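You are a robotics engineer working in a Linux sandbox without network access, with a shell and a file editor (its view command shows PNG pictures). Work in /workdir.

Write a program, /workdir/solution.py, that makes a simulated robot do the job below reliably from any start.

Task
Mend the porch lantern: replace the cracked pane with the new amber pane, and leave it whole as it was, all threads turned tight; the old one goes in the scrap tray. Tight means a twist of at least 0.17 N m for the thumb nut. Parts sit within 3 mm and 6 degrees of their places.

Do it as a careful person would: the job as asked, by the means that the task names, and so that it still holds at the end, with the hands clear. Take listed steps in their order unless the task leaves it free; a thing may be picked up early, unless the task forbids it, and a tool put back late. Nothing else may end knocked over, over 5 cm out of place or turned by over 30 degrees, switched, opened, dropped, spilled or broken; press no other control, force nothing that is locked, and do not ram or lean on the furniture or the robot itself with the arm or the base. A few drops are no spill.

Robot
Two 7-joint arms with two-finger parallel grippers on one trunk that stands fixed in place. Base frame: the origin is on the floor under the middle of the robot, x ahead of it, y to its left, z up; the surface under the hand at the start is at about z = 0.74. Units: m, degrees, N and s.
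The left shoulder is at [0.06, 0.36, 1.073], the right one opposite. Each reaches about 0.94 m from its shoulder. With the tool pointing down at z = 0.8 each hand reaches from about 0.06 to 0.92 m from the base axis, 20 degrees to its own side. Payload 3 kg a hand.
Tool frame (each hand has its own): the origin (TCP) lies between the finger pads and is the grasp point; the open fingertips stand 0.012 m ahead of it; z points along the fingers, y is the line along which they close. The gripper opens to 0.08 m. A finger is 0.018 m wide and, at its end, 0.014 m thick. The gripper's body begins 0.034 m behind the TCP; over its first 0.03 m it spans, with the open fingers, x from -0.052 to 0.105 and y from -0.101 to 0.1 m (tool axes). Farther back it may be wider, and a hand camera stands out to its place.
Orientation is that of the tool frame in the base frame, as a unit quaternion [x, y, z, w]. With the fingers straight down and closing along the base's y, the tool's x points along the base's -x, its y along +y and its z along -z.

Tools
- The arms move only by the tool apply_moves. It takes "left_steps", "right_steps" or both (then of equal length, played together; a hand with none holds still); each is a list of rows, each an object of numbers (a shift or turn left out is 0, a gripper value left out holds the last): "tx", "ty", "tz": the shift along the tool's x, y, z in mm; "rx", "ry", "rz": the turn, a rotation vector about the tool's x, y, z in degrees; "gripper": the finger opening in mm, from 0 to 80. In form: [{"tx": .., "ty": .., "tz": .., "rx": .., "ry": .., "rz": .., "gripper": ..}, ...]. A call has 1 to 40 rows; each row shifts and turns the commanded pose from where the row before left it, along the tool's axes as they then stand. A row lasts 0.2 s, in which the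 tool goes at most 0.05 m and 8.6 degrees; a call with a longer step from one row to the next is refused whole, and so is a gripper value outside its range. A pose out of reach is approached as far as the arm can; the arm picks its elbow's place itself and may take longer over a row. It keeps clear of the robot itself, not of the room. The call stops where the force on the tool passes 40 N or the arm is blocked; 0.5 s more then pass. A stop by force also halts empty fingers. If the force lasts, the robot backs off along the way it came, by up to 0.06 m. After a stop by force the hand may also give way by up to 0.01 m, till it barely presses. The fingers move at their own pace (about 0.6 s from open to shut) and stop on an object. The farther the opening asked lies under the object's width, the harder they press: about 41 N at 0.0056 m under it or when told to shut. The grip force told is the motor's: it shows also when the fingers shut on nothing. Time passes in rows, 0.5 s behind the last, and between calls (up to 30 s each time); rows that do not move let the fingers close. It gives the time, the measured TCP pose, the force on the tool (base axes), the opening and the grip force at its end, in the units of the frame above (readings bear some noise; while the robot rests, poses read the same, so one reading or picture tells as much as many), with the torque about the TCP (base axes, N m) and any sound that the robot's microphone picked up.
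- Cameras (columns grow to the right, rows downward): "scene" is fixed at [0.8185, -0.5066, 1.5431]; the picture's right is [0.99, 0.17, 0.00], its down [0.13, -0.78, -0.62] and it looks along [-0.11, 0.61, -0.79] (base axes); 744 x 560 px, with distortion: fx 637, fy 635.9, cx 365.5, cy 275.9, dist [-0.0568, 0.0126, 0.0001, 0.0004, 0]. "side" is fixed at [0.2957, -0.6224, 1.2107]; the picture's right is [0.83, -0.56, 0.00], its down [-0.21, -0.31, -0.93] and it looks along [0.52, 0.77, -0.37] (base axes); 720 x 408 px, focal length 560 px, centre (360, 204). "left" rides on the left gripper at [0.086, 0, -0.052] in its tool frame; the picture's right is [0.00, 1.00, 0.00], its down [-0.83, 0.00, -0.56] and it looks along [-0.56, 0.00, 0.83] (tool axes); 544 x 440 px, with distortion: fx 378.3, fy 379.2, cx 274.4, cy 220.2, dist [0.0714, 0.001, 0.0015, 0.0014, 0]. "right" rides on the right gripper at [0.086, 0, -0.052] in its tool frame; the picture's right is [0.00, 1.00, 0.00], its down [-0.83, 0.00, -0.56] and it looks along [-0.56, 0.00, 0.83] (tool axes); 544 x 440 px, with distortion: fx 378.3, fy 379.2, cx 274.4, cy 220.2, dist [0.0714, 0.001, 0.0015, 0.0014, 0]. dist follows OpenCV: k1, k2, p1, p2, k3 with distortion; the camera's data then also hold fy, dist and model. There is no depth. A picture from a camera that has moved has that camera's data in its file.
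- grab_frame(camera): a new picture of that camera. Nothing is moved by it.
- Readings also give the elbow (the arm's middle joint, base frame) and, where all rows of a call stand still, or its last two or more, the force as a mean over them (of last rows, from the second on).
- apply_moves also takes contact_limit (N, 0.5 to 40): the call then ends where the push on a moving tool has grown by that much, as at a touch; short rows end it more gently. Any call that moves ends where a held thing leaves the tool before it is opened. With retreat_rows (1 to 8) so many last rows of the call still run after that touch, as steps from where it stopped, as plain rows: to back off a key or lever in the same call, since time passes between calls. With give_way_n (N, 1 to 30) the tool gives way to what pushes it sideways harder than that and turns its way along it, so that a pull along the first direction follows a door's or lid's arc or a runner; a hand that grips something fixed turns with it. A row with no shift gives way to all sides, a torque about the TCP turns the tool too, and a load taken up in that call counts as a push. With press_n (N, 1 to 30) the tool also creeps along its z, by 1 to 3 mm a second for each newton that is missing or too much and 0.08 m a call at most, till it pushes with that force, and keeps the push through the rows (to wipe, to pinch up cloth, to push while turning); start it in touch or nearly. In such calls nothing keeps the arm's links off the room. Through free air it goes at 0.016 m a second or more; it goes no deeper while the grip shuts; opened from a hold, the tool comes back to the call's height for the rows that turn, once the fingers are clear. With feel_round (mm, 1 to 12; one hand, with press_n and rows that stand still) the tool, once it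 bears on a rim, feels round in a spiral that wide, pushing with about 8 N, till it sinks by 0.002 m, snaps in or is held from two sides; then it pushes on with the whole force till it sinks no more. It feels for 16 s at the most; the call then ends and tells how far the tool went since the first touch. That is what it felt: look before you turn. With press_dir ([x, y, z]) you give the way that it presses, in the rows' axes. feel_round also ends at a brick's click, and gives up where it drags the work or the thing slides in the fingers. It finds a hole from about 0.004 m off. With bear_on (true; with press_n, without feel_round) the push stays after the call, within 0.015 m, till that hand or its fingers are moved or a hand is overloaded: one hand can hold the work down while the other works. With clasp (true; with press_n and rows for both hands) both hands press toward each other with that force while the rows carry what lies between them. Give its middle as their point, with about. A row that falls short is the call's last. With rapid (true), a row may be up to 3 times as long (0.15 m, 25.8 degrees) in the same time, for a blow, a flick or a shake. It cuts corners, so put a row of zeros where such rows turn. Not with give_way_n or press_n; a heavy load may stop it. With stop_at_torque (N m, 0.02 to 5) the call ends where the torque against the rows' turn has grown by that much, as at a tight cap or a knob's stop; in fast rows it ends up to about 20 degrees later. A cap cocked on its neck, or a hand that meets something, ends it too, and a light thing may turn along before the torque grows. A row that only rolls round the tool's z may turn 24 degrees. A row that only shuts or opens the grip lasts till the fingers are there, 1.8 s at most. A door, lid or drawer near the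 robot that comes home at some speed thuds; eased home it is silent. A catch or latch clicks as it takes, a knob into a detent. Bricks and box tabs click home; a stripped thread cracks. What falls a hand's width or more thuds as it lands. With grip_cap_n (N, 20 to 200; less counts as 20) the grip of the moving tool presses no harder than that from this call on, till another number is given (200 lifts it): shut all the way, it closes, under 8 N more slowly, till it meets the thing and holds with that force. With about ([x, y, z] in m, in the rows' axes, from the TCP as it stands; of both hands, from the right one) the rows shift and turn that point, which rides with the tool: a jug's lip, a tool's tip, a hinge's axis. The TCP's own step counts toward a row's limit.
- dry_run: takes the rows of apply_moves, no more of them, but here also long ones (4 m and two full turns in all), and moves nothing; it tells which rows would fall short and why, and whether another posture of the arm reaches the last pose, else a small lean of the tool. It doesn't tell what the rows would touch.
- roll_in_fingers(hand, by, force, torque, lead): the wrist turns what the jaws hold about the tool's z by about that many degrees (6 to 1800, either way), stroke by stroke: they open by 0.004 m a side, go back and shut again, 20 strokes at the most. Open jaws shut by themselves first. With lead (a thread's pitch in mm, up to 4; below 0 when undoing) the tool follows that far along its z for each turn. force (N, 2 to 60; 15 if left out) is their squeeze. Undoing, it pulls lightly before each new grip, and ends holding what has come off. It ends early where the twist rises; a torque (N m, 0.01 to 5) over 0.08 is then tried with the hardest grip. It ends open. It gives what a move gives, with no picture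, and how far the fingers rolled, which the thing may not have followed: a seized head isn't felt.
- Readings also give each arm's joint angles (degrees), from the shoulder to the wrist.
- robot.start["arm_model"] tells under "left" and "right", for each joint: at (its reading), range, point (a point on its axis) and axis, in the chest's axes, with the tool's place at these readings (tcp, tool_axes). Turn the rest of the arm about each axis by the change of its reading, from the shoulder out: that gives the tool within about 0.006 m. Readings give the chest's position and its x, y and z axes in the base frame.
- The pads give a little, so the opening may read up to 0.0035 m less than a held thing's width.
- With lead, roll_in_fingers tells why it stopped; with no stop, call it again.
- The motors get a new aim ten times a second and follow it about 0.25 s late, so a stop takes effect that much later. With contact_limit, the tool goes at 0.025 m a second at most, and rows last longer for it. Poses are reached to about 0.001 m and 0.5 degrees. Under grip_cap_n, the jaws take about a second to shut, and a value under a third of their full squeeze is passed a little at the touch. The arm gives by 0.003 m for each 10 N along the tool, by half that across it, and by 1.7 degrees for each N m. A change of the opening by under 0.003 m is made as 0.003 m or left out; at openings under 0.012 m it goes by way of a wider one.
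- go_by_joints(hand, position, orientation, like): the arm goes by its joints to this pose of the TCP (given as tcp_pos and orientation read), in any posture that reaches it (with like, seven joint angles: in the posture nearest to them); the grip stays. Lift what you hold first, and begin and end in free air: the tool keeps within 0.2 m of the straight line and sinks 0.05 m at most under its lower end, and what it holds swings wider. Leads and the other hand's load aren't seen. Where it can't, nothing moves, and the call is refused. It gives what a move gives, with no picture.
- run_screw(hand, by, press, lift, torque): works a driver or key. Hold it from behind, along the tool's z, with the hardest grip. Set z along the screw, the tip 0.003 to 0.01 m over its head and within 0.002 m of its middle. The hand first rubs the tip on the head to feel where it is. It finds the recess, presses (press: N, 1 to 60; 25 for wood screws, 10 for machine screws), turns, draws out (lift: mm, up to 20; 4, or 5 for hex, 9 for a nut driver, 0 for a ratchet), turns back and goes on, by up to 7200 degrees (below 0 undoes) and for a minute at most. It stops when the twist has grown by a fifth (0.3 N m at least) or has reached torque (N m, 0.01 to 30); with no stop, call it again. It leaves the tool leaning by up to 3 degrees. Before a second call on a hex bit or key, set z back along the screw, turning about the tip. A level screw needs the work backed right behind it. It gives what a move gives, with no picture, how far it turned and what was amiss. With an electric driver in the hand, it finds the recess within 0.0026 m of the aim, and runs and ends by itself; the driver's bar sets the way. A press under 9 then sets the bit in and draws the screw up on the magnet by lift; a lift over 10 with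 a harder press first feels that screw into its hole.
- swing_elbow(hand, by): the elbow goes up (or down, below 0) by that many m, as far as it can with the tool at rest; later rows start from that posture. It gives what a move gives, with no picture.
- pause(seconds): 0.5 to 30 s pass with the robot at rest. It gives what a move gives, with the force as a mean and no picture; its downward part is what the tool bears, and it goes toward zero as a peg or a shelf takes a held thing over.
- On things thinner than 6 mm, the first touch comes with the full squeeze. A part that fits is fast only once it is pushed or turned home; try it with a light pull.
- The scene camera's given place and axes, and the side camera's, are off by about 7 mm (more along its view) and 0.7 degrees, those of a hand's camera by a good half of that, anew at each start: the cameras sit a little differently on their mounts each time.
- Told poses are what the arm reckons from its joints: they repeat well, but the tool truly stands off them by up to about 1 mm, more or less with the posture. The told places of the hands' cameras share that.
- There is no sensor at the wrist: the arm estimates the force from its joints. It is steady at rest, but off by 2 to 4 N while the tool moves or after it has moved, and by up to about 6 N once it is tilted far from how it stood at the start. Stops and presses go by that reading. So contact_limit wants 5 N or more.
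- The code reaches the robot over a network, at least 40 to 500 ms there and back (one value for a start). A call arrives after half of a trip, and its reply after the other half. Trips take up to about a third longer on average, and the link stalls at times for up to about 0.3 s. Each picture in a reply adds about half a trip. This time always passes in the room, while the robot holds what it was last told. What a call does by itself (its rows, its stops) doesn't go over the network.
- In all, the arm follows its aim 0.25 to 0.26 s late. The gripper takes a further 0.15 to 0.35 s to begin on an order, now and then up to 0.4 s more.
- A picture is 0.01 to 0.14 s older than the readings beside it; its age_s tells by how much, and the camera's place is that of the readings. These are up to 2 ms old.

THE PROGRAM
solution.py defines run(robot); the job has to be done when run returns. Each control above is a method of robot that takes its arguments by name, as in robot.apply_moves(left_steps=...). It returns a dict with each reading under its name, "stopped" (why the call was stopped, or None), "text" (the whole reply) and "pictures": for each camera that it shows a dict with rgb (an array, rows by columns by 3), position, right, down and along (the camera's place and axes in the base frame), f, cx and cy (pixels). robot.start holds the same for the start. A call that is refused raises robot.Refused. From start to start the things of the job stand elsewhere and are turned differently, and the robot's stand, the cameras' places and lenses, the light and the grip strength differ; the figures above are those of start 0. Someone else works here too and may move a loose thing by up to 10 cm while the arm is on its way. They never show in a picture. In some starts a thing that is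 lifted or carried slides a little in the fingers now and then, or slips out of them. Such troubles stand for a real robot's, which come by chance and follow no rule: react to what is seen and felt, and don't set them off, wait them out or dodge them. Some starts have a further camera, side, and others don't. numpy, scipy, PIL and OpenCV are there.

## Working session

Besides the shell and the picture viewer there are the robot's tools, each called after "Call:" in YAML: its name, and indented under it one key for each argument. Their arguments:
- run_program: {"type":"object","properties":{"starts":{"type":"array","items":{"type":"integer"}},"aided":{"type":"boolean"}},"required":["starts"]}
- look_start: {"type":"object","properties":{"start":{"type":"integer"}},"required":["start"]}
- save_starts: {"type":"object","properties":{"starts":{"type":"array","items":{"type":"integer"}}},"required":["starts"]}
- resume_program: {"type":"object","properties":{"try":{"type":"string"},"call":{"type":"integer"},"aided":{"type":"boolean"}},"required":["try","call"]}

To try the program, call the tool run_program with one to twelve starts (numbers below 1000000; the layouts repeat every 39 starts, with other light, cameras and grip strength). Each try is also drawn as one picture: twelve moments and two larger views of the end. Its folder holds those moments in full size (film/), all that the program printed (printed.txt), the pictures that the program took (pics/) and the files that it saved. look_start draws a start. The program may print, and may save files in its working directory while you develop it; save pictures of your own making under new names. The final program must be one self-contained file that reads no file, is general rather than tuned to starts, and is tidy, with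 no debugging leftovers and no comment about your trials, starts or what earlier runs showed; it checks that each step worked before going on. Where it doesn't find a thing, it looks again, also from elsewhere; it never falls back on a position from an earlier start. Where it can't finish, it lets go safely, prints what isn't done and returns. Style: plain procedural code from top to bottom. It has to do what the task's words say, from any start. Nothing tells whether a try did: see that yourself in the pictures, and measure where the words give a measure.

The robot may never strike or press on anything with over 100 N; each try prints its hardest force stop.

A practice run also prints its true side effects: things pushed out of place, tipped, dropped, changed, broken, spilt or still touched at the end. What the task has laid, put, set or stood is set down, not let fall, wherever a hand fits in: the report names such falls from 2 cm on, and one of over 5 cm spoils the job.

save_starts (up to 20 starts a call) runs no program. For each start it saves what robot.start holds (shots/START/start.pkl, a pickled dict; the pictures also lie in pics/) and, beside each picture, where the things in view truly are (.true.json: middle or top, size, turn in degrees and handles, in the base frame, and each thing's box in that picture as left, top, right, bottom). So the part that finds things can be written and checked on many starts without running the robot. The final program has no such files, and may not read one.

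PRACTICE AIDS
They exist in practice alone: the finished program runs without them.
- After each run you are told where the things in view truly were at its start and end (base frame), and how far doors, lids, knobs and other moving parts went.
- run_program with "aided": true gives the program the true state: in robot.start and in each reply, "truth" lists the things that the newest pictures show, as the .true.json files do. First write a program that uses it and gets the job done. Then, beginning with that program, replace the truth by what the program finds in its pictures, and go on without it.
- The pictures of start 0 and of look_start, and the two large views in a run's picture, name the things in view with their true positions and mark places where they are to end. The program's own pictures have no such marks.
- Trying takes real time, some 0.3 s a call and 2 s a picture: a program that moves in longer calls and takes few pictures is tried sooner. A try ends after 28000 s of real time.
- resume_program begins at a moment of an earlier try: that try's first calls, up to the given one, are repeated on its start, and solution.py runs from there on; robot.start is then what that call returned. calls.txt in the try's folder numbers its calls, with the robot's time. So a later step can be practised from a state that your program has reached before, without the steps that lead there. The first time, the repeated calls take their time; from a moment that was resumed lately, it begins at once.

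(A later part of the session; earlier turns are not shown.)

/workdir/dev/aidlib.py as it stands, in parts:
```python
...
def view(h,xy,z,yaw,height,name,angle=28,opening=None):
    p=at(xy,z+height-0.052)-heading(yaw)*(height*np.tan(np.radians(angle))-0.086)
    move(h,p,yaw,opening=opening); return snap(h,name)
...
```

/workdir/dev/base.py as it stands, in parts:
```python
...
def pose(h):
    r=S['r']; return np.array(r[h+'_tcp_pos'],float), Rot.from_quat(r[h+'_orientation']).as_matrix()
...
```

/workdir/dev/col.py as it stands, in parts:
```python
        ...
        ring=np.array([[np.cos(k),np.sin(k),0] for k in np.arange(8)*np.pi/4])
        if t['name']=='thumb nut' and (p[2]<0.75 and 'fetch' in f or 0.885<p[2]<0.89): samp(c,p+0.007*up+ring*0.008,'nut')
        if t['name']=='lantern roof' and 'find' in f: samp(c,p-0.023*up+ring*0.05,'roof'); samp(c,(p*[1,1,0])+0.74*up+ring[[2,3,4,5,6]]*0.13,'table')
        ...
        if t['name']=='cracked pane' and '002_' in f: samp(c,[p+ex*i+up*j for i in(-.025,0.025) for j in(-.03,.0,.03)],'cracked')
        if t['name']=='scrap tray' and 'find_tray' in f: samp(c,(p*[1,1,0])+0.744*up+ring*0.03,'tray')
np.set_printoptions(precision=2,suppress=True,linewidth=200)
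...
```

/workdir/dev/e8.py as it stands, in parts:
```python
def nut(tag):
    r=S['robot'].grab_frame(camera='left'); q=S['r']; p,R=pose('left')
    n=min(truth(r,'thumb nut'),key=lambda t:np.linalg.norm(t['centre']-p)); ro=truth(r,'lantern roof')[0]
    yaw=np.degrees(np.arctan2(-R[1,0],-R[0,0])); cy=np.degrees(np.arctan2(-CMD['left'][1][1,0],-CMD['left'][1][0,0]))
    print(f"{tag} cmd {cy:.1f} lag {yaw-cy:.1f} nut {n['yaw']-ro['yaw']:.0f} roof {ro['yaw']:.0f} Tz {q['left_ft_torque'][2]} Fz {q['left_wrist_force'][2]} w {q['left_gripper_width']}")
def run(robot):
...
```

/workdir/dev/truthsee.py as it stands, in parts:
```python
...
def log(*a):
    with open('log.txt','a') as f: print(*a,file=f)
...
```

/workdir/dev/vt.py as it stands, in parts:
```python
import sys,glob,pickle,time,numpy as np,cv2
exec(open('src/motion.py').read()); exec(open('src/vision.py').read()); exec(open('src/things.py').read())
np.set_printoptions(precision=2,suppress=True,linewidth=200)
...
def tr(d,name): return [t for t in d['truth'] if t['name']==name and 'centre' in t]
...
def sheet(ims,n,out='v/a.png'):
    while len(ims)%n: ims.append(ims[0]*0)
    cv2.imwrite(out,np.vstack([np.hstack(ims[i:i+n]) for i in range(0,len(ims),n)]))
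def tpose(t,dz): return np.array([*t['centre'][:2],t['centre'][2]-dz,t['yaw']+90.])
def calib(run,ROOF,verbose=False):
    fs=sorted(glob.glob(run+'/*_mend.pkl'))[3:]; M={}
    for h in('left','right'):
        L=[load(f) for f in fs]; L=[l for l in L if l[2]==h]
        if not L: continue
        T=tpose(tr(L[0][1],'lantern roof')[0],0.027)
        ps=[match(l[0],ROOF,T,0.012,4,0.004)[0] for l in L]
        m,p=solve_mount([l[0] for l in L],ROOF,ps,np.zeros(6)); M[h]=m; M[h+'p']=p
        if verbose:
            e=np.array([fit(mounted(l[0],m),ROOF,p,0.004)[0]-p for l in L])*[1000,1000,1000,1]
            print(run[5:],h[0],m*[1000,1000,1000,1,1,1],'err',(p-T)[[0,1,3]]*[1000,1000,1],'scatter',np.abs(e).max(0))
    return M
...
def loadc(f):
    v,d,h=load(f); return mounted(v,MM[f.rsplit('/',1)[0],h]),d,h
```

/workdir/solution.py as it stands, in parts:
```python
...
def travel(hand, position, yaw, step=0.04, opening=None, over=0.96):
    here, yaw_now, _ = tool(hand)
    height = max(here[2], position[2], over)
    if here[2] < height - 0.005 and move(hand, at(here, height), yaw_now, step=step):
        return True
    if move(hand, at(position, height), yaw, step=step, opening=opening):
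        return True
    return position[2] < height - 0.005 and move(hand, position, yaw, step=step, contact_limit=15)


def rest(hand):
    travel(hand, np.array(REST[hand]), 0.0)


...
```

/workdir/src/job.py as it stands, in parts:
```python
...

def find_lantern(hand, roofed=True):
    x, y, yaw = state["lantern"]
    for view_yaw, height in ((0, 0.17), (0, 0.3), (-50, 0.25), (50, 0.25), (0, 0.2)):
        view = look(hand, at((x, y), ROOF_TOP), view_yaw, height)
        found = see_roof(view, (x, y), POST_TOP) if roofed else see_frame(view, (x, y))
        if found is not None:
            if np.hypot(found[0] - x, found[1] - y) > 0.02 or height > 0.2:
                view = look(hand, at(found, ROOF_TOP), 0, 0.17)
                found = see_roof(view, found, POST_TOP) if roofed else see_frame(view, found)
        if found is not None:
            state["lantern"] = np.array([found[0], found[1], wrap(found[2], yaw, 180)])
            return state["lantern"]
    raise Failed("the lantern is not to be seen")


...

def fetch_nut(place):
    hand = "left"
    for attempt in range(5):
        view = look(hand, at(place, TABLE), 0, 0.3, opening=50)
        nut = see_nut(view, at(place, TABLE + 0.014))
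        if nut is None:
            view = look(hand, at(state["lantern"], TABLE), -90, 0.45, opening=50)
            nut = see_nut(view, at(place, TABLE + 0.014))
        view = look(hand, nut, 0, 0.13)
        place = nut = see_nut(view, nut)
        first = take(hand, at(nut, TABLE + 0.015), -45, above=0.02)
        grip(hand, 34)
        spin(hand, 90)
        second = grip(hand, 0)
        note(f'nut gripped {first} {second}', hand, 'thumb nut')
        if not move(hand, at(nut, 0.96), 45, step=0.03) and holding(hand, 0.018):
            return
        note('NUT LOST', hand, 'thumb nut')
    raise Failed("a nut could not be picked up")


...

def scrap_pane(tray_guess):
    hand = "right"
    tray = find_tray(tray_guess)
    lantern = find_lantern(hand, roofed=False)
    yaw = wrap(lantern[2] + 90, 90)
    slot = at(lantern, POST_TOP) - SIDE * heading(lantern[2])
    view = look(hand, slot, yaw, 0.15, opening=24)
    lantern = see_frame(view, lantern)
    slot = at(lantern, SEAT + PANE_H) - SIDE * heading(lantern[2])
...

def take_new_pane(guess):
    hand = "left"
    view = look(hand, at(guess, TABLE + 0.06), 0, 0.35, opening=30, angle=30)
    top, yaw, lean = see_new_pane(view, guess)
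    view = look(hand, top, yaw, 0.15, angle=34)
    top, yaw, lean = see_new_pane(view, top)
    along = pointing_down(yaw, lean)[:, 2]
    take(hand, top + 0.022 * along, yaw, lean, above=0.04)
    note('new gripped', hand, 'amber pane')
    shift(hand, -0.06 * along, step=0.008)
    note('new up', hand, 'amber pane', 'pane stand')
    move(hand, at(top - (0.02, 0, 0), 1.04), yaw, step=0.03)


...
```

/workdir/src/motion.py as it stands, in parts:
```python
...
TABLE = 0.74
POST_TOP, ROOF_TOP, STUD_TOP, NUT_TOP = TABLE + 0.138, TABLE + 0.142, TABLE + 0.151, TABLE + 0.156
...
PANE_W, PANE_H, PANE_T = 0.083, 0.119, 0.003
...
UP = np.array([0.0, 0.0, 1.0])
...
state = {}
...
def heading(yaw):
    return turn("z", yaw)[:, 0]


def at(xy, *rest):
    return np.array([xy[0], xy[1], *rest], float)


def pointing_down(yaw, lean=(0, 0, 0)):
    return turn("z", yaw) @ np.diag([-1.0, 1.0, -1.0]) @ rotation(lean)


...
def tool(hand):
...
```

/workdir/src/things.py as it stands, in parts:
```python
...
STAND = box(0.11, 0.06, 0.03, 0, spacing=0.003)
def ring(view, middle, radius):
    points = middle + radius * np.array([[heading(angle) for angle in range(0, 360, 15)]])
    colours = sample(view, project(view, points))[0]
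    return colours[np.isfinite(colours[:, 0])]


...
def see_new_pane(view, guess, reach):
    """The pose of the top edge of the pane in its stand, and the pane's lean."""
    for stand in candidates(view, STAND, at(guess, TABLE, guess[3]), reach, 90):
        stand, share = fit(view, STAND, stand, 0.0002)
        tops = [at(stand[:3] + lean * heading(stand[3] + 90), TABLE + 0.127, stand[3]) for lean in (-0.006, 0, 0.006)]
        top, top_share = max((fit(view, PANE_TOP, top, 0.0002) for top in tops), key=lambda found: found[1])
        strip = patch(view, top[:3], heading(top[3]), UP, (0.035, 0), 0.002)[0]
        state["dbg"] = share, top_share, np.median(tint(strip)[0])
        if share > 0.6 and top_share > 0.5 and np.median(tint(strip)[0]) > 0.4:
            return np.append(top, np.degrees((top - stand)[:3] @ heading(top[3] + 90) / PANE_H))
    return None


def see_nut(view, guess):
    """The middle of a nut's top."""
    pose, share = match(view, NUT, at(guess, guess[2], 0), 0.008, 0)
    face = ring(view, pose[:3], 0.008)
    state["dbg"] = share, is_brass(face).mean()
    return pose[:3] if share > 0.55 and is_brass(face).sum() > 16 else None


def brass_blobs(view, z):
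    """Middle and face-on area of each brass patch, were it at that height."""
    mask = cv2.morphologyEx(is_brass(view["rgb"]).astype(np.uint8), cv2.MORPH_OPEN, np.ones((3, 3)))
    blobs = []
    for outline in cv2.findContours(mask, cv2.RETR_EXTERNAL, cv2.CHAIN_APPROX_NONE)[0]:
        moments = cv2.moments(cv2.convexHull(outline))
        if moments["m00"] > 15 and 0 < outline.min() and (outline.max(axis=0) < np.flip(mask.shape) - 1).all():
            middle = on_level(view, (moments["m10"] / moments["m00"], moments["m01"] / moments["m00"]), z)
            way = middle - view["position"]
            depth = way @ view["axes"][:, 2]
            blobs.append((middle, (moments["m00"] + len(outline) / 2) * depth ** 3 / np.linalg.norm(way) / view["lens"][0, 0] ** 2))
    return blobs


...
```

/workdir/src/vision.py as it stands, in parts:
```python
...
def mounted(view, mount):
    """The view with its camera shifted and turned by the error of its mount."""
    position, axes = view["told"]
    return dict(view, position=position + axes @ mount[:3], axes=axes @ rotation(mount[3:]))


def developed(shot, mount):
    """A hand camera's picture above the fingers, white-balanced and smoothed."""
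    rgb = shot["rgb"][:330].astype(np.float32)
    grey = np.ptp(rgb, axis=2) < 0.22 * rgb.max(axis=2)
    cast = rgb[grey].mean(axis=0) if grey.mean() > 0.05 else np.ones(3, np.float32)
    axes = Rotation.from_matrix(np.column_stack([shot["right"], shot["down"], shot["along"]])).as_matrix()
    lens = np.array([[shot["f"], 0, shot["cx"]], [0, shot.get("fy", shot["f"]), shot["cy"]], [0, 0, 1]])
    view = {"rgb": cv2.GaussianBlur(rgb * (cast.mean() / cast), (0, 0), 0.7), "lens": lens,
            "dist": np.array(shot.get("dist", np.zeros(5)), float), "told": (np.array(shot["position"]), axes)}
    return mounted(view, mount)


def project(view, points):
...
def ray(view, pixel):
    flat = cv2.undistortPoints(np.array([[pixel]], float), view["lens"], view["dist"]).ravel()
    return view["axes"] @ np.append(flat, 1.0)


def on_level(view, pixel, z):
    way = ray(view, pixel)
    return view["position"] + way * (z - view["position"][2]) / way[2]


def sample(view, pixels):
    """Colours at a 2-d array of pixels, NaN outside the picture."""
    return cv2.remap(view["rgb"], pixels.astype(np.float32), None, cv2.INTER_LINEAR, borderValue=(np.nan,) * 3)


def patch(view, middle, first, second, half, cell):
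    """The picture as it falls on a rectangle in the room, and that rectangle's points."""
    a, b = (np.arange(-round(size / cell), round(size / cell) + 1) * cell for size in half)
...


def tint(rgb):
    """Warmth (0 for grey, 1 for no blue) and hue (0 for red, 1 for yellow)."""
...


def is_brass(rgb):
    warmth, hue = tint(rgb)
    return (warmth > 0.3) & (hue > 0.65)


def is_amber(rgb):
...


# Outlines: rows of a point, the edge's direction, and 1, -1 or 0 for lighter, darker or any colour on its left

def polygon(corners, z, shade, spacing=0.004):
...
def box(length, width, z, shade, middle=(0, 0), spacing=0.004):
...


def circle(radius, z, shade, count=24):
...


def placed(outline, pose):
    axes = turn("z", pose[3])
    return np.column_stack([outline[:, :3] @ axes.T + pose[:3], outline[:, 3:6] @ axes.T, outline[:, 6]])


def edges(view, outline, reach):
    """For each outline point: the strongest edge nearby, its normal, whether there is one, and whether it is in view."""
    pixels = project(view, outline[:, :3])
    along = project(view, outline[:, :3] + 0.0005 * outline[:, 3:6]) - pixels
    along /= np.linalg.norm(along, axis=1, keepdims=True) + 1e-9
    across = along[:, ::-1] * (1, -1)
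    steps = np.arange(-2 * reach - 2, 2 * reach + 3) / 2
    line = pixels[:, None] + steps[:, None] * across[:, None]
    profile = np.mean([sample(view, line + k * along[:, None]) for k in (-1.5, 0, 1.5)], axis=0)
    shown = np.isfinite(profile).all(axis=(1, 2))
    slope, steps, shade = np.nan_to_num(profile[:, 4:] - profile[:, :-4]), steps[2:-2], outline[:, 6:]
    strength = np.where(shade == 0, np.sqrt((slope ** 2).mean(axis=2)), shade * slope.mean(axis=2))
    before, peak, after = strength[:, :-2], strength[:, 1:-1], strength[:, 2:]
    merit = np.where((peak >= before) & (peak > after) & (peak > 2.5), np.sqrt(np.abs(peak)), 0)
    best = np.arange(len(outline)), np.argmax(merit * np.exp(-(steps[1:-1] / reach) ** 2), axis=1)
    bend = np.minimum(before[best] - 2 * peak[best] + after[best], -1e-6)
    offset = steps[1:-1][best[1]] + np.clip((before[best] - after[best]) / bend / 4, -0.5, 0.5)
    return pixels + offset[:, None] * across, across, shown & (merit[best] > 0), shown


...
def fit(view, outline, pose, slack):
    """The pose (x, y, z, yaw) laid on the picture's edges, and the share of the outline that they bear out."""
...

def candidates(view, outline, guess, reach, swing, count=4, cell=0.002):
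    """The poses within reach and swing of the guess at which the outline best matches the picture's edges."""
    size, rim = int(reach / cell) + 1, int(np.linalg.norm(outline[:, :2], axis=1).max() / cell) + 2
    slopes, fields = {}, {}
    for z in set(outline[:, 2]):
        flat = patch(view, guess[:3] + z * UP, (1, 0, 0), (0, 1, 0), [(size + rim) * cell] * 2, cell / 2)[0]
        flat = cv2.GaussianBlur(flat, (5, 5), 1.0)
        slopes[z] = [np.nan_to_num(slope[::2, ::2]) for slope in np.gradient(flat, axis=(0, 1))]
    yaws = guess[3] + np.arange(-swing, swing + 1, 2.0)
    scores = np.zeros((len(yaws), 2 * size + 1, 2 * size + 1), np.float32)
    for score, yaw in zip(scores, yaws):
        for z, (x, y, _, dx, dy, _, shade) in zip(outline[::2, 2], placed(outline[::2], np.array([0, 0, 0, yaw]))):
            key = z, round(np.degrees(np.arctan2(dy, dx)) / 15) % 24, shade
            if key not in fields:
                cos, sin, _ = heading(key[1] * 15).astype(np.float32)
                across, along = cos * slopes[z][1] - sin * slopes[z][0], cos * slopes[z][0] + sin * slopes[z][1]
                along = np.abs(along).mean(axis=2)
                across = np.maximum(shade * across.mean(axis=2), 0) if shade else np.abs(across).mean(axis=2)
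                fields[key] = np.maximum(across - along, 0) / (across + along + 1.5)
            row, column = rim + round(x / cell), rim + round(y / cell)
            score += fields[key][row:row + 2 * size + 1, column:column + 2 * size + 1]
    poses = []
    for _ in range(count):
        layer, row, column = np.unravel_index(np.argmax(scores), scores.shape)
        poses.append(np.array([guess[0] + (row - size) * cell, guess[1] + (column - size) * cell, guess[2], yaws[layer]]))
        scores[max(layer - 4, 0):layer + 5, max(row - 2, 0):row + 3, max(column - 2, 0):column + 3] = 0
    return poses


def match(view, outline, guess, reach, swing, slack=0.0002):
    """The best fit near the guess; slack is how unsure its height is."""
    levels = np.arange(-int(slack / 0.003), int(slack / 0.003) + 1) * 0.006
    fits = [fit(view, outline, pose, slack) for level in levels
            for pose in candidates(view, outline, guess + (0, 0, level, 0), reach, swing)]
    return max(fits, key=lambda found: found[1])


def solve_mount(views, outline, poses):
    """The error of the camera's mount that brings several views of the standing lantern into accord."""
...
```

View /workdir/v/a.png

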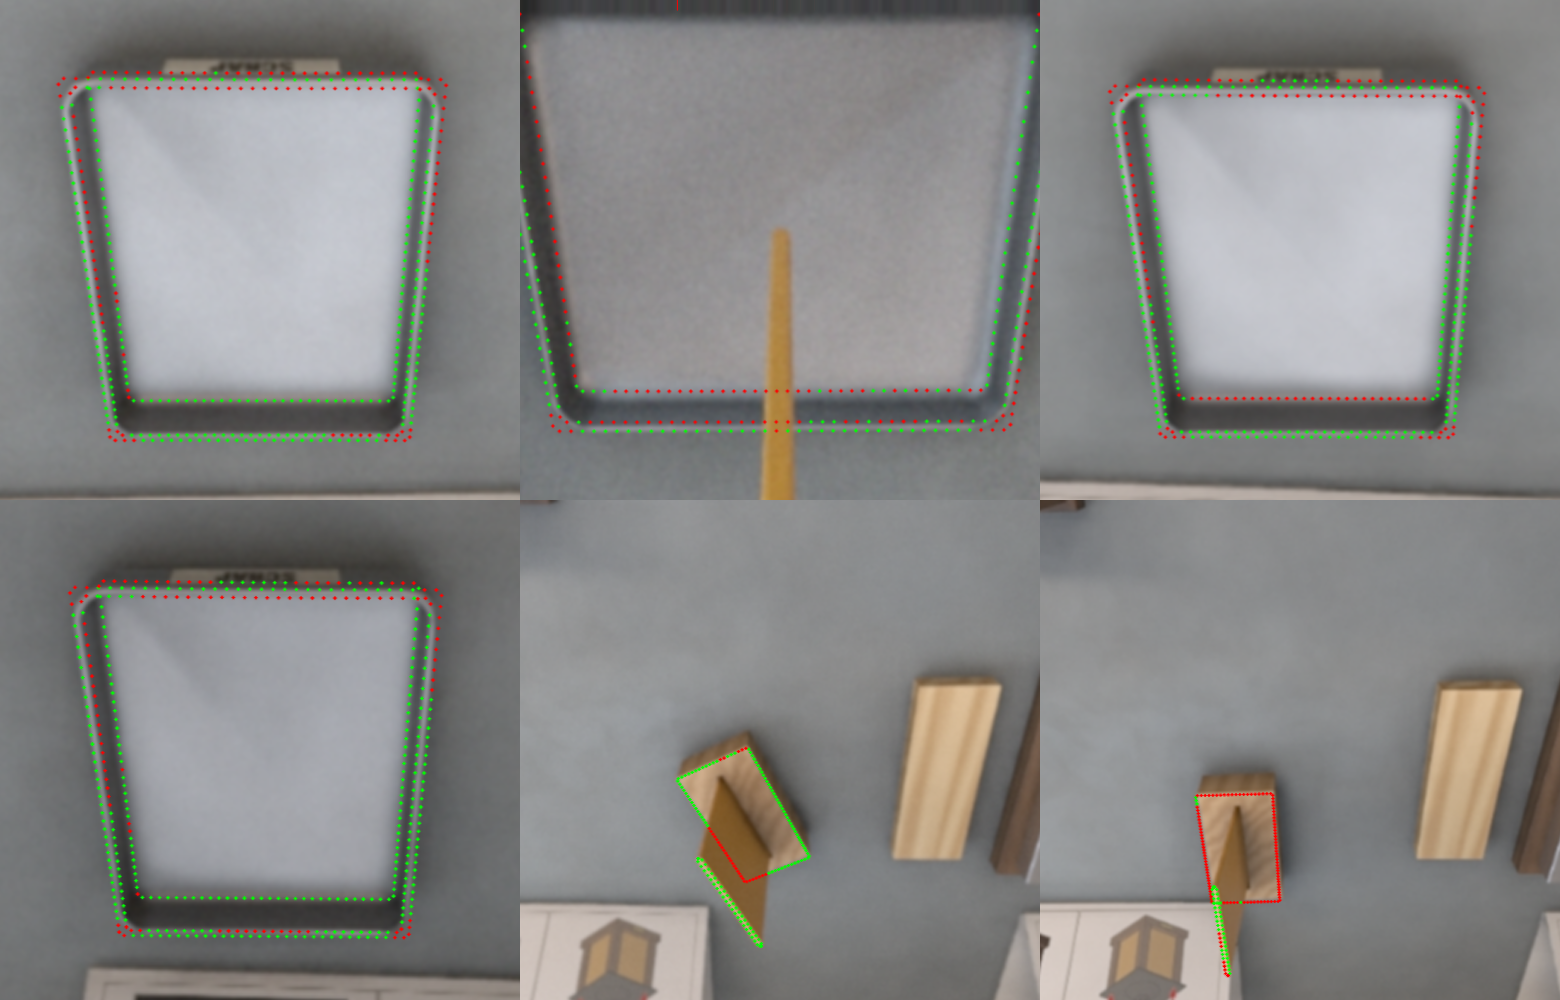

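```bash
cd /workdir && python - <<'E'
s=open('src/vision.py').read()
s=s.replace("return (warmth > 0.3) & (hue > 0.65)","return (warmth > 0.33) & (hue > 0.59)")
s=s.replace("shade * slope.mean(axis=2))","shade * (slope @ GLOW))")
s=s.replace("np.maximum(shade * across.mean(axis=2), 0)","np.maximum(shade * (across @ GLOW), 0)")
s=s.replace("def candidates(view, outline, guess, reach, swing, count=4, cell=0.002):","def candidates(view, outline, guess, reach, swing, count, cell=0.002):")
s=s.replace("guess + (0, 0, level, 0), reach, swing)]","guess + (0, 0, level, 0), reach, swing, 4)]")
s=s.replace("# Outlines: rows of a point, the edge's direction, and 1, -1 or 0 for lighter, darker or any colour on its left\n","# Outlines: rows of a point, the edge's direction, and 1, -1 or 0 for more, less or any glow on its left\n\nGLOW = np.array([1.0, 0.2, -0.6], np.float32)\n\n")
open('src/vision.py','w').write(s)
s=open('src/things.py').read()
s=s.replace("at(guess, TABLE, guess[3]), reach, 90):","at(guess, TABLE, guess[3]), reach, 90, 16):")
s=s.replace('''        stand, share = fit(view, STAND, stand, 0.0002)
''','''        stand, share = fit(view, STAND, stand, 0.0002)
        if share < 0.6:
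            continue
''').replace("if share > 0.6 and top_share > 0.5 and","if top_share > 0.5 and").replace("np.median(tint(strip)[0]) > 0.4:","np.median(tint(strip)[0]) > 0.36:")
s=s.replace('''    face = ring(view, pose[:3], 0.008)
    state["dbg"] = share, is_brass(face).mean()
    return pose[:3] if share > 0.55 and is_brass(face).sum() > 16 else None''','''    face = tint(ring(view, pose[:3], 0.008))[0] > 0.25
    state["dbg"] = share, face.mean()
    return pose[:3] if share > 0.6 and face.sum() > 18 else None''')
a=s.index("def brass_blobs")
s=s[:a]+'''def blobs(view, mask, z):
    """Middle, width and length of each patch of the mask, were it at that height."""
    mask = cv2.morphologyEx(mask.astype(np.uint8), cv2.MORPH_OPEN, np.ones((3, 3)))
    found = []
    for rim in cv2.findContours(mask, cv2.RETR_EXTERNAL, cv2.CHAIN_APPROX_NONE)[0]:
        moments = cv2.moments(cv2.convexHull(rim))
        if moments["m00"] > 15 and rim.min() > 0 and (rim.max(axis=0) < np.flip(mask.shape) - 1).all():
            middle = on_level(view, (moments["m10"] / moments["m00"], moments["m01"] / moments["m00"]), z)
            pixel = (middle - view["position"]) @ view["axes"][:, 2] / view["lens"][0, 0]
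            found.append((middle, *(np.sort(cv2.minAreaRect(rim)[1]) + 1) * pixel))
    return found


def see_stud(view, guess):
    """The top of a bare stud that stands out of the roof."""
    for middle, width, length in blobs(view, tint(view["rgb"])[0] > 0.28, (ROOF_TOP + STUD_TOP) / 2):
        if np.linalg.norm(middle[:2] - guess[:2]) < 0.005 and 0.004 < width < 0.009 and length < 0.015:
            state["dbg"] = width*1000, length*1000
            return at(middle, STUD_TOP)
    return None


def see_loose_nuts(view, level):
    """The middles of all that look like nuts on that level."""
    state["dbg"]=[(w*1000,l*1000) for m,w,l in blobs(view, is_brass(view["rgb"]), level + 0.009) if 0.0125 < w < 0.03 and 0.02 < l < 0.034]
    return [middle for middle, width, length in blobs(view, is_brass(view["rgb"]), level + 0.009)
            if 0.0125 < width < 0.03 and 0.02 < length < 0.034]


def see_crack(view, middle, yaw):
    """How much of the upright pane at that place is not amber."""
    face = patch(view, middle, heading(yaw + 90), UP, (0.022, 0.025), 0.0005)[0]
    glow = face @ GLOW
    if not np.isfinite(glow).all() or is_amber(face).mean() < 0.6:
        return 0.0
    return np.mean(glow < 0.85 * cv2.GaussianBlur(glow, (0, 0), 10))


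def see_pane_tip(view, position, axes):
    """The line of sight, in the tool's frame, to the lowest near corner of the pane in the fingers."""
    near_edge = position + np.array([[PANE_W / 2, 0, 0.07], [PANE_W / 2, 0, 0.15]]) @ axes.T
    (column, row), (top_column, top_row) = project(view, near_edge)
    rows = np.arange(row, max(top_row, 1), -0.25)
    columns = np.interp(rows, (top_row, row), (top_column, column))[:, None] + np.arange(-16, 16.1, 0.25)
    strip = sample(view, np.dstack([columns, np.broadcast_to(rows[:, None], columns.shape)]))
    chroma = strip[..., 0] - strip[..., 2]
    peak = np.median(chroma[:40].max(axis=1))
    labels = cv2.connectedComponents((chroma > peak / 2).astype(np.uint8))[1]
    pane = labels == labels[0, np.argmax(chroma[0])]
    last = np.flatnonzero(pane.any(axis=1))[-1]
    width = pane[max(last - 24, 0):last - 7].sum(axis=1).mean() / 4 if last > 24 else 0
    state["dbg"]=peak,width,last,len(rows)
    if peak < 30 or last == len(rows) - 1 or not 4 < width < 13:
        return None
    tip = columns[last - 24:last - 7][pane[last - 24:last - 7]].mean(), rows[last]
    return (view["position"] - position) @ axes, ray(view, tip) @ axes


def see_clearance(view, middle, reach):
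    """Points of the table round the middle, and how far each is from anything that isn't bare table."""
    flat, points = patch(view, at(middle, TABLE), (1, 0, 0), (0, 1, 0), (reach, reach), 0.002)
    light = cv2.GaussianBlur(np.log(flat.mean(axis=2) + 15), (5, 5), 1.0)
    bare = (np.hypot(*np.gradient(light)) < 0.03) & (np.abs(tint(flat)[0]) < 0.2)
    return points, cv2.distanceTransform(np.pad(bare, 1).astype(np.uint8), cv2.DIST_L2, 5)[1:-1, 1:-1] * 0.002
'''
open('src/things.py','w').write(s)
E
cat > /tmp/t8.py <<'E'
exec(open('dev/vt.py').read())
ims=[];FP=[];N=0;miss=[];E=[];D=[]
for f in sorted(glob.glob('runs/015_start*/*.pkl')):
    n=f.split('/')[-1][4:-4]; v,d,h=loadc(f); state['now']=d
    if n in('fetch_nut','find_tray','find_lantern','mend','roof_on','take_new_pane'):
        ns=[np.array(t['centre']) for t in tr(d,'thumb nut') if t['centre'][2]<0.76]; c=see_loose_nuts(v,TABLE); used=set()
        for p,dd in zip(c,state['dbg']):
            e=[np.linalg.norm(p[:2]-q[:2]) for q in ns]
            if e and min(e)<0.012: E.append((p-ns[np.argmin(e)])[:2]*1000); used.add(np.argmin(e)); D.append(dd)
            else: FP.append((f[9:],p[:2].round(2),np.round(dd)))
        for i,q in enumerate(ns):
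            u=project(v,q)
            if i not in used and 25<u[0]<520 and 25<u[1]<305 and n=='fetch_nut': miss.append((f,q))
    if n in('n_old_held','n_new_held','glaze','scrap_pane') and 0.001<d[h+'_gripper_width']<0.004:
        p,y,l=tool(h); ax=pointing_down(y,l); r=see_pane_tip(v,p,ax)
        t=min([t for t in d['truth'] if 'pane' in t['name'] and 'centre' in t],key=lambda t:np.linalg.norm(t['centre']-p)); o=(t['centre']-p)@ax
        if n!='n_old_held' and ('start2' in f or 'start1' in f or 'start7' in f or n=='n_new_held'):
            print(f[9:],'true',o*1000+[0,0,59.5],np.round(state['dbg']), None if r is None else (r[0]+r[1]*(o[2]+.0595-r[0][2])/r[1][2])*1000-[41.5,0,0])
    if f.endswith('002_mend.pkl'):
        T=tpose(tr(d,'lantern roof')[0],0); print('crack',see_crack(v,at(T[:3]-0.0475*heading(T[3]),0.8175),T[3]))
    if n=='mend' and int(f.split('/')[-1][:3])==1: ims.append((v,d))
print('nut err',np.mean(E,0),np.std(E,0),np.abs(E).max(0),len(E),np.percentile(D,[0,50,100],axis=0).T,'missed',miss,'FP',len(FP)); print(*FP[::max(1,len(FP)//12)],sep='\n')
out=[]
for f in ['start2/002_mend','start2/003_mend','start7/003_mend','start11/002_mend','start2/075_fetch_nut','start2/048_find_tray','start10/001_mend','start5/003_mend']:
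    v,d,h=loadc('runs/015_'+f+'.pkl'); mid=on_level(v,(272,170),TABLE); P,C=see_clearance(v,mid,0.38)
    im=np.nan_to_num(patch(v,mid,(1,0,0),(0,1,0),(.38,.38),0.002)[0])[:,:,::-1].clip(0,255).astype(np.uint8).copy(); im[C==0,2]=200; im[(C>0.07),1]=190; out.append(im[::-1,::-1])
sheet(out,4)
E
python /tmp/t8.py 2>&1 | cut -c1-200
```

```text
crack 0.046390032261653134
start10/052_scrap_pane.pkl true [ -0.98  -0.42 102.  ] [102.   7.  92. 210.] [ -1.21  -1.12 102.  ]
start10/054_scrap_pane.pkl true [  0.43  -0.92 102.1 ] [109.   7.  99. 212.] [ -0.63  -1.87 102.1 ]
start10/063_glaze.pkl true [-0.26  0.43 96.8 ] [ 63.   7.  85. 228.] [-1.26 -0.36 96.8 ]
start10/064_n_new_held.pkl true [-0.26  0.43 96.8 ] [ 59.   7.  84. 228.] [-1.35 -0.35 96.8 ]
start10/065_glaze.pkl true [ 0.3   0.02 96.2 ] [ 67.  10.  90. 229.] [-0.6  -0.34 96.2 ]
start10/066_glaze.pkl true [-0.1  -0.11 96.6 ] [ 79.  14. 162. 230.] None
crack 0.07342307264434308
start11/062_glaze.pkl true [-0.36 -0.63 96.7 ] [ 65.   8.  88. 226.] [-0.84 -0.53 96.7 ]
start11/063_n_new_held.pkl true [-0.36 -0.63 96.7 ] [ 68.   8.  89. 225.] [-0.75 -0.41 96.7 ]
start11/064_glaze.pkl true [-0.74 -0.01 97.2 ] [ 73.   8.  90. 223.] [-0.7  -0.13 97.2 ]
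start11/065_glaze.pkl true [-0.33 -0.38 96.4 ] [ 72.  14. 175. 223.] None
start11/067_glaze.pkl true [-0.36 -0.08 96.9 ] [ 70.   8.  89. 223.] [-0.69 -0.48 96.9 ]
start11/068_n_new_held.pkl true [-0.36 -0.08 96.9 ] [ 70.   8.  89. 223.] [-0.7  -0.16 96.9 ]
crack 0.058404716876182
start2/053_scrap_pane.pkl true [ -0.14   0.72 101.9 ] [108.  19. 185. 219.] None
start2/055_scrap_pane.pkl true [ -0.51   0.88 101.3 ] [115.   7.  92. 218.] [ -1.46  -0.24 101.3 ]
start2/064_glaze.pkl true [-0.26 -0.54 96.6 ] [ 75.   8.  89. 222.] [-0.6  -0.03 96.6 ]
start2/065_n_new_held.pkl true [-1.26 -0.62 96.6 ] [ 72.   8.  87. 222.] [-0.78 -0.12 96.6 ]
start2/066_glaze.pkl true [-1.09 -0.19 96.9 ] [ 81.   9.  88. 220.] [-0.68  0.47 96.9 ]
start2/067_glaze.pkl true [-1.12 -0.9  96.9 ] [ 79.  14. 189. 220.] None
crack 0.0629658471465124
start4/066_n_new_held.pkl true [-0.25  0.04 96.5 ] [177.   8.  99. 226.] [ 0.16  0.64 96.5 ]
start4/071_n_new_held.pkl true [ 0.8  -0.42 95.3 ] [133.   8.  99. 227.] [ 0.47  0.59 95.3 ]
start4/078_n_new_held.pkl true [ 0.62  0.07 98.81] [117.   8. 108. 227.] [ 0.29  1.52 98.81]
crack 0.0871064634553343
start5/064_n_new_held.pkl true [-0.32  0.69 95.1 ] [ 75.   7.  94. 225.] [ 0.35  0.16 95.1 ]
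crack 0.06107464679052175
start7/051_scrap_pane.pkl true [ -0.38  -0.04 101.2 ] [121.   7. 124. 243.] [  0.44   0.83 101.2 ]
start7/053_scrap_pane.pkl true [ -0.14  -0.42 101.5 ] [120.   7. 126. 245.] [  0.41   0.89 101.5 ]
start7/062_glaze.pkl true [ 0.3  0.3 96.8] [ 79.   8.  99. 228.] [ 0.12 -0.34 96.8 ]
start7/063_n_new_held.pkl true [ 0.3  0.3 96.8] [ 84.   8.  98. 228.] [ 0.03 -0.26 96.8 ]
start7/064_glaze.pkl true [ 0.85  0.06 95.7 ] [101.   9.  99. 228.] [ 0.46 -0.4  95.7 ]
start7/065_glaze.pkl true [ 0.04  0.65 96.3 ] [ 96.  14. 186. 228.] None
crack 0.08766269885415508
start8/063_n_new_held.pkl true [ 0.44  0.29 97.2 ] [ 87.   8. 102. 242.] [-0.33  0.93 97.2 ]
crack 0.05896095227500278
start9/063_n_new_held.pkl true [ 0.85  0.15 96.7 ] [ 79.   8.  96. 219.] [ 0.15  0.23 96.7 ]
nut err [0.65 0.05] [0.95 0.97] [3.9 2.7] 69 [[18.53 25.27 28.02]
 [23.91 26.09 32.9 ]] missed [] FP 19
('start10/044_find_lantern.pkl', array([ 0.72, -0.01]), array([13., 22.]))
('start10/077_find_lantern.pkl', array([ 0.72, -0.01]), array([13., 20.]))
('start10/092_find_lantern.pkl', array([ 0.75, -0.01]), array([13., 21.]))
('start11/077_roof_on.pkl', array([ 0.51, -0.11]), array([17., 23.]))
('start2/045_find_lantern.pkl', array([ 0.72, -0.13]), array([13., 21.]))
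('start2/095_find_lantern.pkl', array([ 0.81, -0.27]), array([19., 34.]))
('start2/095_find_lantern.pkl', array([ 0.78, -0.27]), array([19., 24.]))
('start2/095_find_lantern.pkl', array([ 0.78, -0.29]), array([25., 33.]))
('start2/095_find_lantern.pkl', array([ 0.68, -0.17]), array([14., 20.]))
('start4/030_find_lantern.pkl', array([0.54, 0.01]), array([15., 20.]))
('start4/050_find_lantern.pkl', array([0.6 , 0.37]), array([15., 21.]))
('start5/044_find_lantern.pkl', array([ 0.61, -0.07]), array([13., 20.]))
('start5/071_roof_on.pkl', array([ 0.64, -0.08]), array([13., 26.]))
('start5/071_roof_on.pkl', array([0.45, 0.1 ]), array([16., 20.]))
('start7/076_find_lantern.pkl', array([ 0.62, -0.07]), array([13., 21.]))
('start7/094_find_lantern.pkl', array([ 0.62, -0.07]), array([13., 21.]))
('start8/093_find_lantern.pkl', array([ 0.56, -0.16]), array([14., 21.]))
('start8/094_find_lantern.pkl', array([ 0.57, -0.15]), array([14., 21.]))
('start9/092_find_lantern.pkl', array([ 0.61, -0.08]), array([14., 20.]))
```

View /workdir/v/a.png

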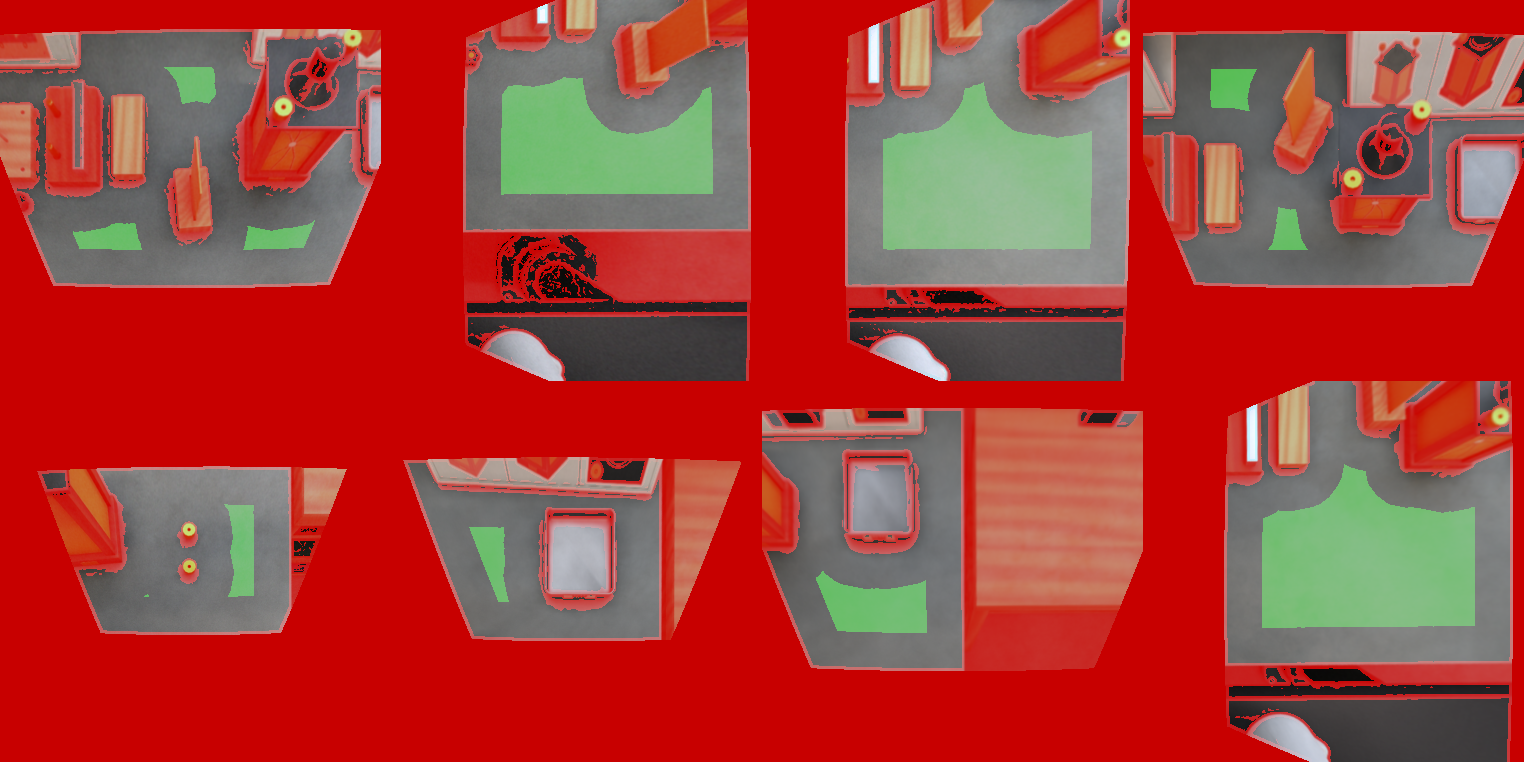

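```bash
cd /workdir && cp src/job.py dev/job_aided.py && cp src/motion.py dev/motion_aided.py && cat > src/motion.py <<'E'
"""Mends the porch lantern: thumb nuts and roof off, cracked pane into the tray, new pane in, roof and nuts on.

Lengths are in m, angles in degrees and finger openings in mm. A pose is (x, y, z, yaw) in the base frame.
"""
import cv2
import numpy as np
from scipy.optimize import least_squares
from scipy.spatial.transform import Rotation

TABLE = 0.74
SEAT, POST_TOP, ROOF_TOP, STUD_TOP, NUT_TOP = TABLE + np.array([0.018, 0.138, 0.142, 0.151, 0.156])
PANE_W, PANE_H, PANE_T = 0.083, 0.119, 0.003
SIDE = 0.046  # from the lantern's middle to its panes and studs
KNOB = 0.038  # the grip on the knob, above the roof's underside
NUT_GRIP = TABLE + 0.1615  # the lowest grip on a nut at which the gripper's body clears the knob
THREAD = 2190  # a nut's turn from tight to free
STROKE = 288
OVER_LANTERN, OVER_WITH_PANE = TABLE + 0.22, TABLE + 0.3
ELBOW_ROOM = 0.19  # from the lantern's middle to where a hand can work on the table
SHOULDER = {"left": np.array([0.06, 0.36]), "right": np.array([0.06, -0.36])}
REST = {"left": np.array([0.42, 0.44, 1.12]), "right": np.array([0.42, -0.48, 1.12])}
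UP = np.array([0.0, 0.0, 1.0])
UPRIGHT = np.zeros(3)

state = {}


# Geometry

def wrap(angle, near=0.0, period=360.0):
    return (angle - near + period / 2) % period - period / 2 + near


def heading(yaw):
    return np.array([np.cos(np.radians(yaw)), np.sin(np.radians(yaw)), 0.0])


def turn(yaw):
    return np.column_stack([heading(yaw), heading(yaw + 90), UP])


def rotation(vector):
    return Rotation.from_rotvec(vector, degrees=True).as_matrix()


def at(xy, *rest):
    return np.array([xy[0], xy[1], *rest], float)


def apart(a, b):
    return np.hypot(a[0] - b[0], a[1] - b[1])


def bearing(a, b):
    return np.degrees(np.arctan2(b[1] - a[1], b[0] - a[0]))


def pointing_down(yaw, lean=UPRIGHT):
    """The tool's axes with the fingers down and the camera looking towards the yaw."""
    return turn(yaw) @ np.diag([-1.0, 1.0, -1.0]) @ rotation(lean)


def nearest_hand(place):
    return min(SHOULDER, key=lambda hand: apart(SHOULDER[hand], place))


def mid_yaw(hand, place):
    """The middle of the wrist's range at that place."""
    return bearing(SHOULDER[hand], place) + (-45 if hand == "left" else 45)


def handy_yaw(hand, place, yaw, period=360.0, span=150.0):
    middle = mid_yaw(hand, place)
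    return np.clip(wrap(yaw, middle, period), middle - span, middle + span)


# Moving the hands. The moves return True if they were stopped.

def reading(hand, name):
    return state["now"][hand + "_" + name]


def tool(hand):
    """The tool's position, its yaw as far as the wrist is wound, and its lean."""
    position = np.array(reading(hand, "tcp_pos"), float)
    axes = Rotation.from_quat(reading(hand, "orientation")).as_matrix()
    wrist = reading(hand, "joint angles")[6] * (1 if hand == "left" else -1)
    yaw = wrap(np.degrees(np.arctan2(-axes[0, 1], axes[1, 1])), wrist + bearing(SHOULDER[hand], position))
    return position, yaw, Rotation.from_matrix(pointing_down(yaw).T @ axes).as_rotvec(degrees=True)


def play(hand, rows, **options):
    rows = [{key: float(value) for key, value in row.items()} for row in rows]
    for first in range(0, len(rows), 40):
        state["now"] = state["robot"].apply_moves(**{hand + "_steps": rows[first:first + 40]}, **options)
        if state["now"]["stopped"]:
            return True
    return False


def move(hand, position, yaw=None, lean=UPRIGHT, step=0.04, opening=None, **options):
    start, first_yaw, first_lean = tool(hand)
    way, swing, tip = position - start, 0.0 if yaw is None else yaw - first_yaw, lean - first_lean
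    count = int(max(np.linalg.norm(way) / step, np.hypot(swing, np.linalg.norm(tip)) / 7.5)) + 1
    rows, axes = [], pointing_down(first_yaw, first_lean)
    for part in np.arange(1, count + 1) / count:
        goal = pointing_down(first_yaw + part * swing, first_lean + part * tip)
        values = [*axes.T @ way * 1000 / count, *Rotation.from_matrix(axes.T @ goal).as_rotvec(degrees=True)]
        rows.append(dict(zip(("tx", "ty", "tz", "rx", "ry", "rz"), values)))
        axes = goal
    if opening is not None:
        rows[0]["gripper"] = opening
    return play(hand, rows, **options)


def settle(hand, position, yaw, lean=UPRIGHT, within=0.0007, **options):
    """Goes to the pose and corrects what is left. True if the tool is there."""
    if move(hand, position, yaw, lean, **options):
        return False
    for _ in range(8):
        here, yaw_now, lean_now = tool(hand)
        if np.linalg.norm(here - position) < within and np.linalg.norm([yaw_now - yaw, *lean_now - lean]) < 0.45:
            return True
        if move(hand, here + 0.6 * (position - here), yaw_now + 0.6 * (yaw - yaw_now), lean_now + 0.6 * (lean - lean_now)):
            return False
    return np.linalg.norm(tool(hand)[0] - position) < 0.003


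def shift(hand, by, step=0.02, **options):
    count = int(np.linalg.norm(by) / step) + 1
    values = pointing_down(*tool(hand)[1:]).T @ by * 1000 / count
    return play(hand, [dict(zip(("tx", "ty", "tz"), values))] * count, **options)


def spin(hand, degrees, rate=24.0, **options):
    """Rolls the tool about its own axis, anticlockwise from above."""
    count = int(abs(degrees) / rate - 1e-6) + 1
    return play(hand, [{"rz": -degrees / count}] * count, **options)


def feel_round(hand, width):
    play(hand, [{}] * 3, press_n=8, feel_round=width)


def grip(hand, opening):
    play(hand, [{"gripper": opening}])
    state["shut"][hand] = opening == 0
    return reading(hand, "gripper_width")


def holding(hand):
    return state["shut"][hand] and reading(hand, "gripper_width") > 0.001


def let_go(hand, opening, rise=0.04):
    grip(hand, opening)
    shift(hand, rise * UP)


def safe_height(hand):
    return OVER_WITH_PANE if holding(hand) and reading(hand, "gripper_width") < 0.006 else OVER_LANTERN


def travel(hand, position, yaw, opening=None):
    """Up, across and down, once the other hand is out of the way."""
    if state["working"] not in (None, hand):
        rest(state["working"])
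    state["working"] = hand
    if opening is not None:
        state["shut"][hand] = False
    here, yaw_now, _ = tool(hand)
    height, step = max(here[2], position[2], safe_height(hand)), 0.03 if holding(hand) else 0.045
    if here[2] < safe_height(hand) - 0.005 and move(hand, at(here, safe_height(hand)), yaw_now, step=step):
        return True
    across = max(position[2], safe_height(hand)) if apart(here, position) < 0.3 else height
    if move(hand, at(position, across), yaw, step=step, opening=opening):
        return True
    if across > safe_height(hand) + 0.005 and across > position[2] + 0.005:
        across = max(position[2], safe_height(hand))
        if move(hand, at(position, across), yaw, step=step):
            return True
    return position[2] < across - 0.005 and move(hand, position, yaw, contact_limit=12)


def rest(hand):
    travel(hand, REST[hand], 0.0)
    state["working"] = None
E
python - <<'E'
s=open('/workdir/src/motion.py').read()
a=s.index("    here, yaw_now, _ = tool(hand)\n    height, step"); b=s.index("def rest(hand)")
s=s[:a]+'''    here, yaw_now, _ = tool(hand)
    safe, step = safe_height(hand), 0.03 if holding(hand) else 0.045
    if here[2] < safe - 0.005 and move(hand, at(here, safe), yaw_now, step=step):
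        return True
    if move(hand, at(position, max(position[2], safe)), yaw, step=step, opening=opening):
        return True
    return position[2] < safe - 0.005 and move(hand, position, yaw, contact_limit=12)


'''+s[b:]
open('/workdir/src/motion.py','w').write(s)
s=open('/workdir/src/vision.py').read()
s=s.replace('turn("z", pose[3])','turn(pose[3])')
open('/workdir/src/vision.py','w').write(s)
E
cat > src/things.py <<'E'


# The things of the job, as the cameras see them

STUDS = np.array([[-SIDE, SIDE], [SIDE, -SIDE]])
ROOF = np.vstack([box(0.1286, 0.1286, 0.003, 0), circle(0.036, 0.004, 0, 32), circle(0.017, 0.047, 0)])
ROOF_WITH_NUTS = np.vstack([ROOF] + [placed(circle(0.01185, 0.018, 1), at(stud, 0, 0)) for stud in STUDS])
NUT = np.vstack([circle(0.01185, 0, 1, 36), circle(0.0034, 0, -1, 12)])
PANE_TOP = np.vstack([box(PANE_W, PANE_T, 0, 1)] + [box(PANE_W, PANE_T, 0, 1, spacing=1)[1::2]] * 3)
WALL = np.vstack([box(PANE_W, PANE_T, -0.001, 1, (0, SIDE), 0.006), box(0.018, 0.018, 0, 0, (SIDE, SIDE), 0.002)])
FRAME = np.vstack([placed(WALL, at((0, 0), 0, yaw)) for yaw in (0, 90, 180, 270)])
TRAY = np.vstack([box(0.154, 0.123, 0.025, -1), box(0.16, 0.13, 0.025, 1), box(0.15, 0.119, 0.004, 1)])
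STAND = box(0.11, 0.06, 0.03, 0, spacing=0.003)


def ring(view, middle, radius):
    """The colours in view on a level circle."""
    points = middle + radius * np.array([[heading(angle) for angle in range(0, 360, 15)]])
    colours = sample(view, project(view, points))[0]
    return colours[np.isfinite(colours[:, 0])]


def warm_share(colours):
    return np.mean(tint(colours)[0] > 0.28) if colours.size else 0.5


def see_roof(view, guess, reach, slack=0.0002):
    """The roof's pose, turned so that its holes lie at STUDS and as near to the guess as that allows."""
    pose, share = match(view, ROOF, guess, reach, 45, max(slack, view["slack"]))
    if share < 0.6 or warm_share(ring(view, pose[:3] + 0.004 * UP, 0.044)) > 0.4:
        return None
    marks = np.ones(2)
    for quarter in (0, 1):
        for hole in STUDS:
            middle = pose[:3] + turn(pose[3] + 90 * quarter) @ at(hole, 0.004)
            spot, around = ring(view, middle, 0.0028), ring(view, middle, 0.015)
            if len(spot) and len(around):
                marks[quarter] = max(marks[quarter], np.abs(spot - np.median(around, axis=0)).mean())
    return at(pose, pose[2], wrap(pose[3] + 90 * (marks[1] > 2.5 * marks[0] + 2), guess[3], 180))


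def see_frame(view, guess, reach):
    """The pose of the open lantern's top."""
    pose, share = match(view, FRAME, guess, reach, 44)
    return pose if share > 0.45 else None


def see_tray(view, guess, reach):
    pose, share = match(view, TRAY, guess, reach, 90)
    return pose if share > 0.4 and warm_share(ring(view, pose[:3] + 0.025 * UP, 0.059)) < 0.45 else None


def see_pane_top(view, guesses):
    top, share = max((fit(view, PANE_TOP, guess, 0.0002) for guess in guesses), key=lambda found: found[1])
    strip = patch(view, top[:3], heading(top[3]), UP, (0.035, 0), 0.002)[0]
    return top if share > 0.45 and warm_share(strip[np.isfinite(strip[..., 0])]) > 0.7 else None


def see_new_pane(view, guess, reach):
    """The pose of the top edge of the pane in its stand, and then the pane's lean."""
    for stand in candidates(view, STAND, at(guess, TABLE, guess[3]), reach, 90, 16):
        stand, share = fit(view, STAND, stand, 0.0002)
        if share > 0.6:
            across = heading(stand[3] + 90)
            top = see_pane_top(view, [at(stand[:3] + off * across, TABLE + 0.127, stand[3]) for off in (-0.006, 0, 0.006)])
            if top is not None:
                return np.append(top, np.degrees((top - stand)[:3] @ across / PANE_H))
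    return None


def see_nut(view, guess, reach, slack=0.0002):
    """The pose of a level nut's top."""
    pose, share = match(view, NUT, guess, reach, 0, slack)
    return pose if share > 0.6 and warm_share(ring(view, pose[:3], 0.008)) > 0.75 else None


def blobs(view, mask, z):
    """Middle, width and length of each compact patch of the mask, were it at that height."""
    mask = cv2.morphologyEx(mask.astype(np.uint8), cv2.MORPH_OPEN, np.ones((3, 3)))
    found = []
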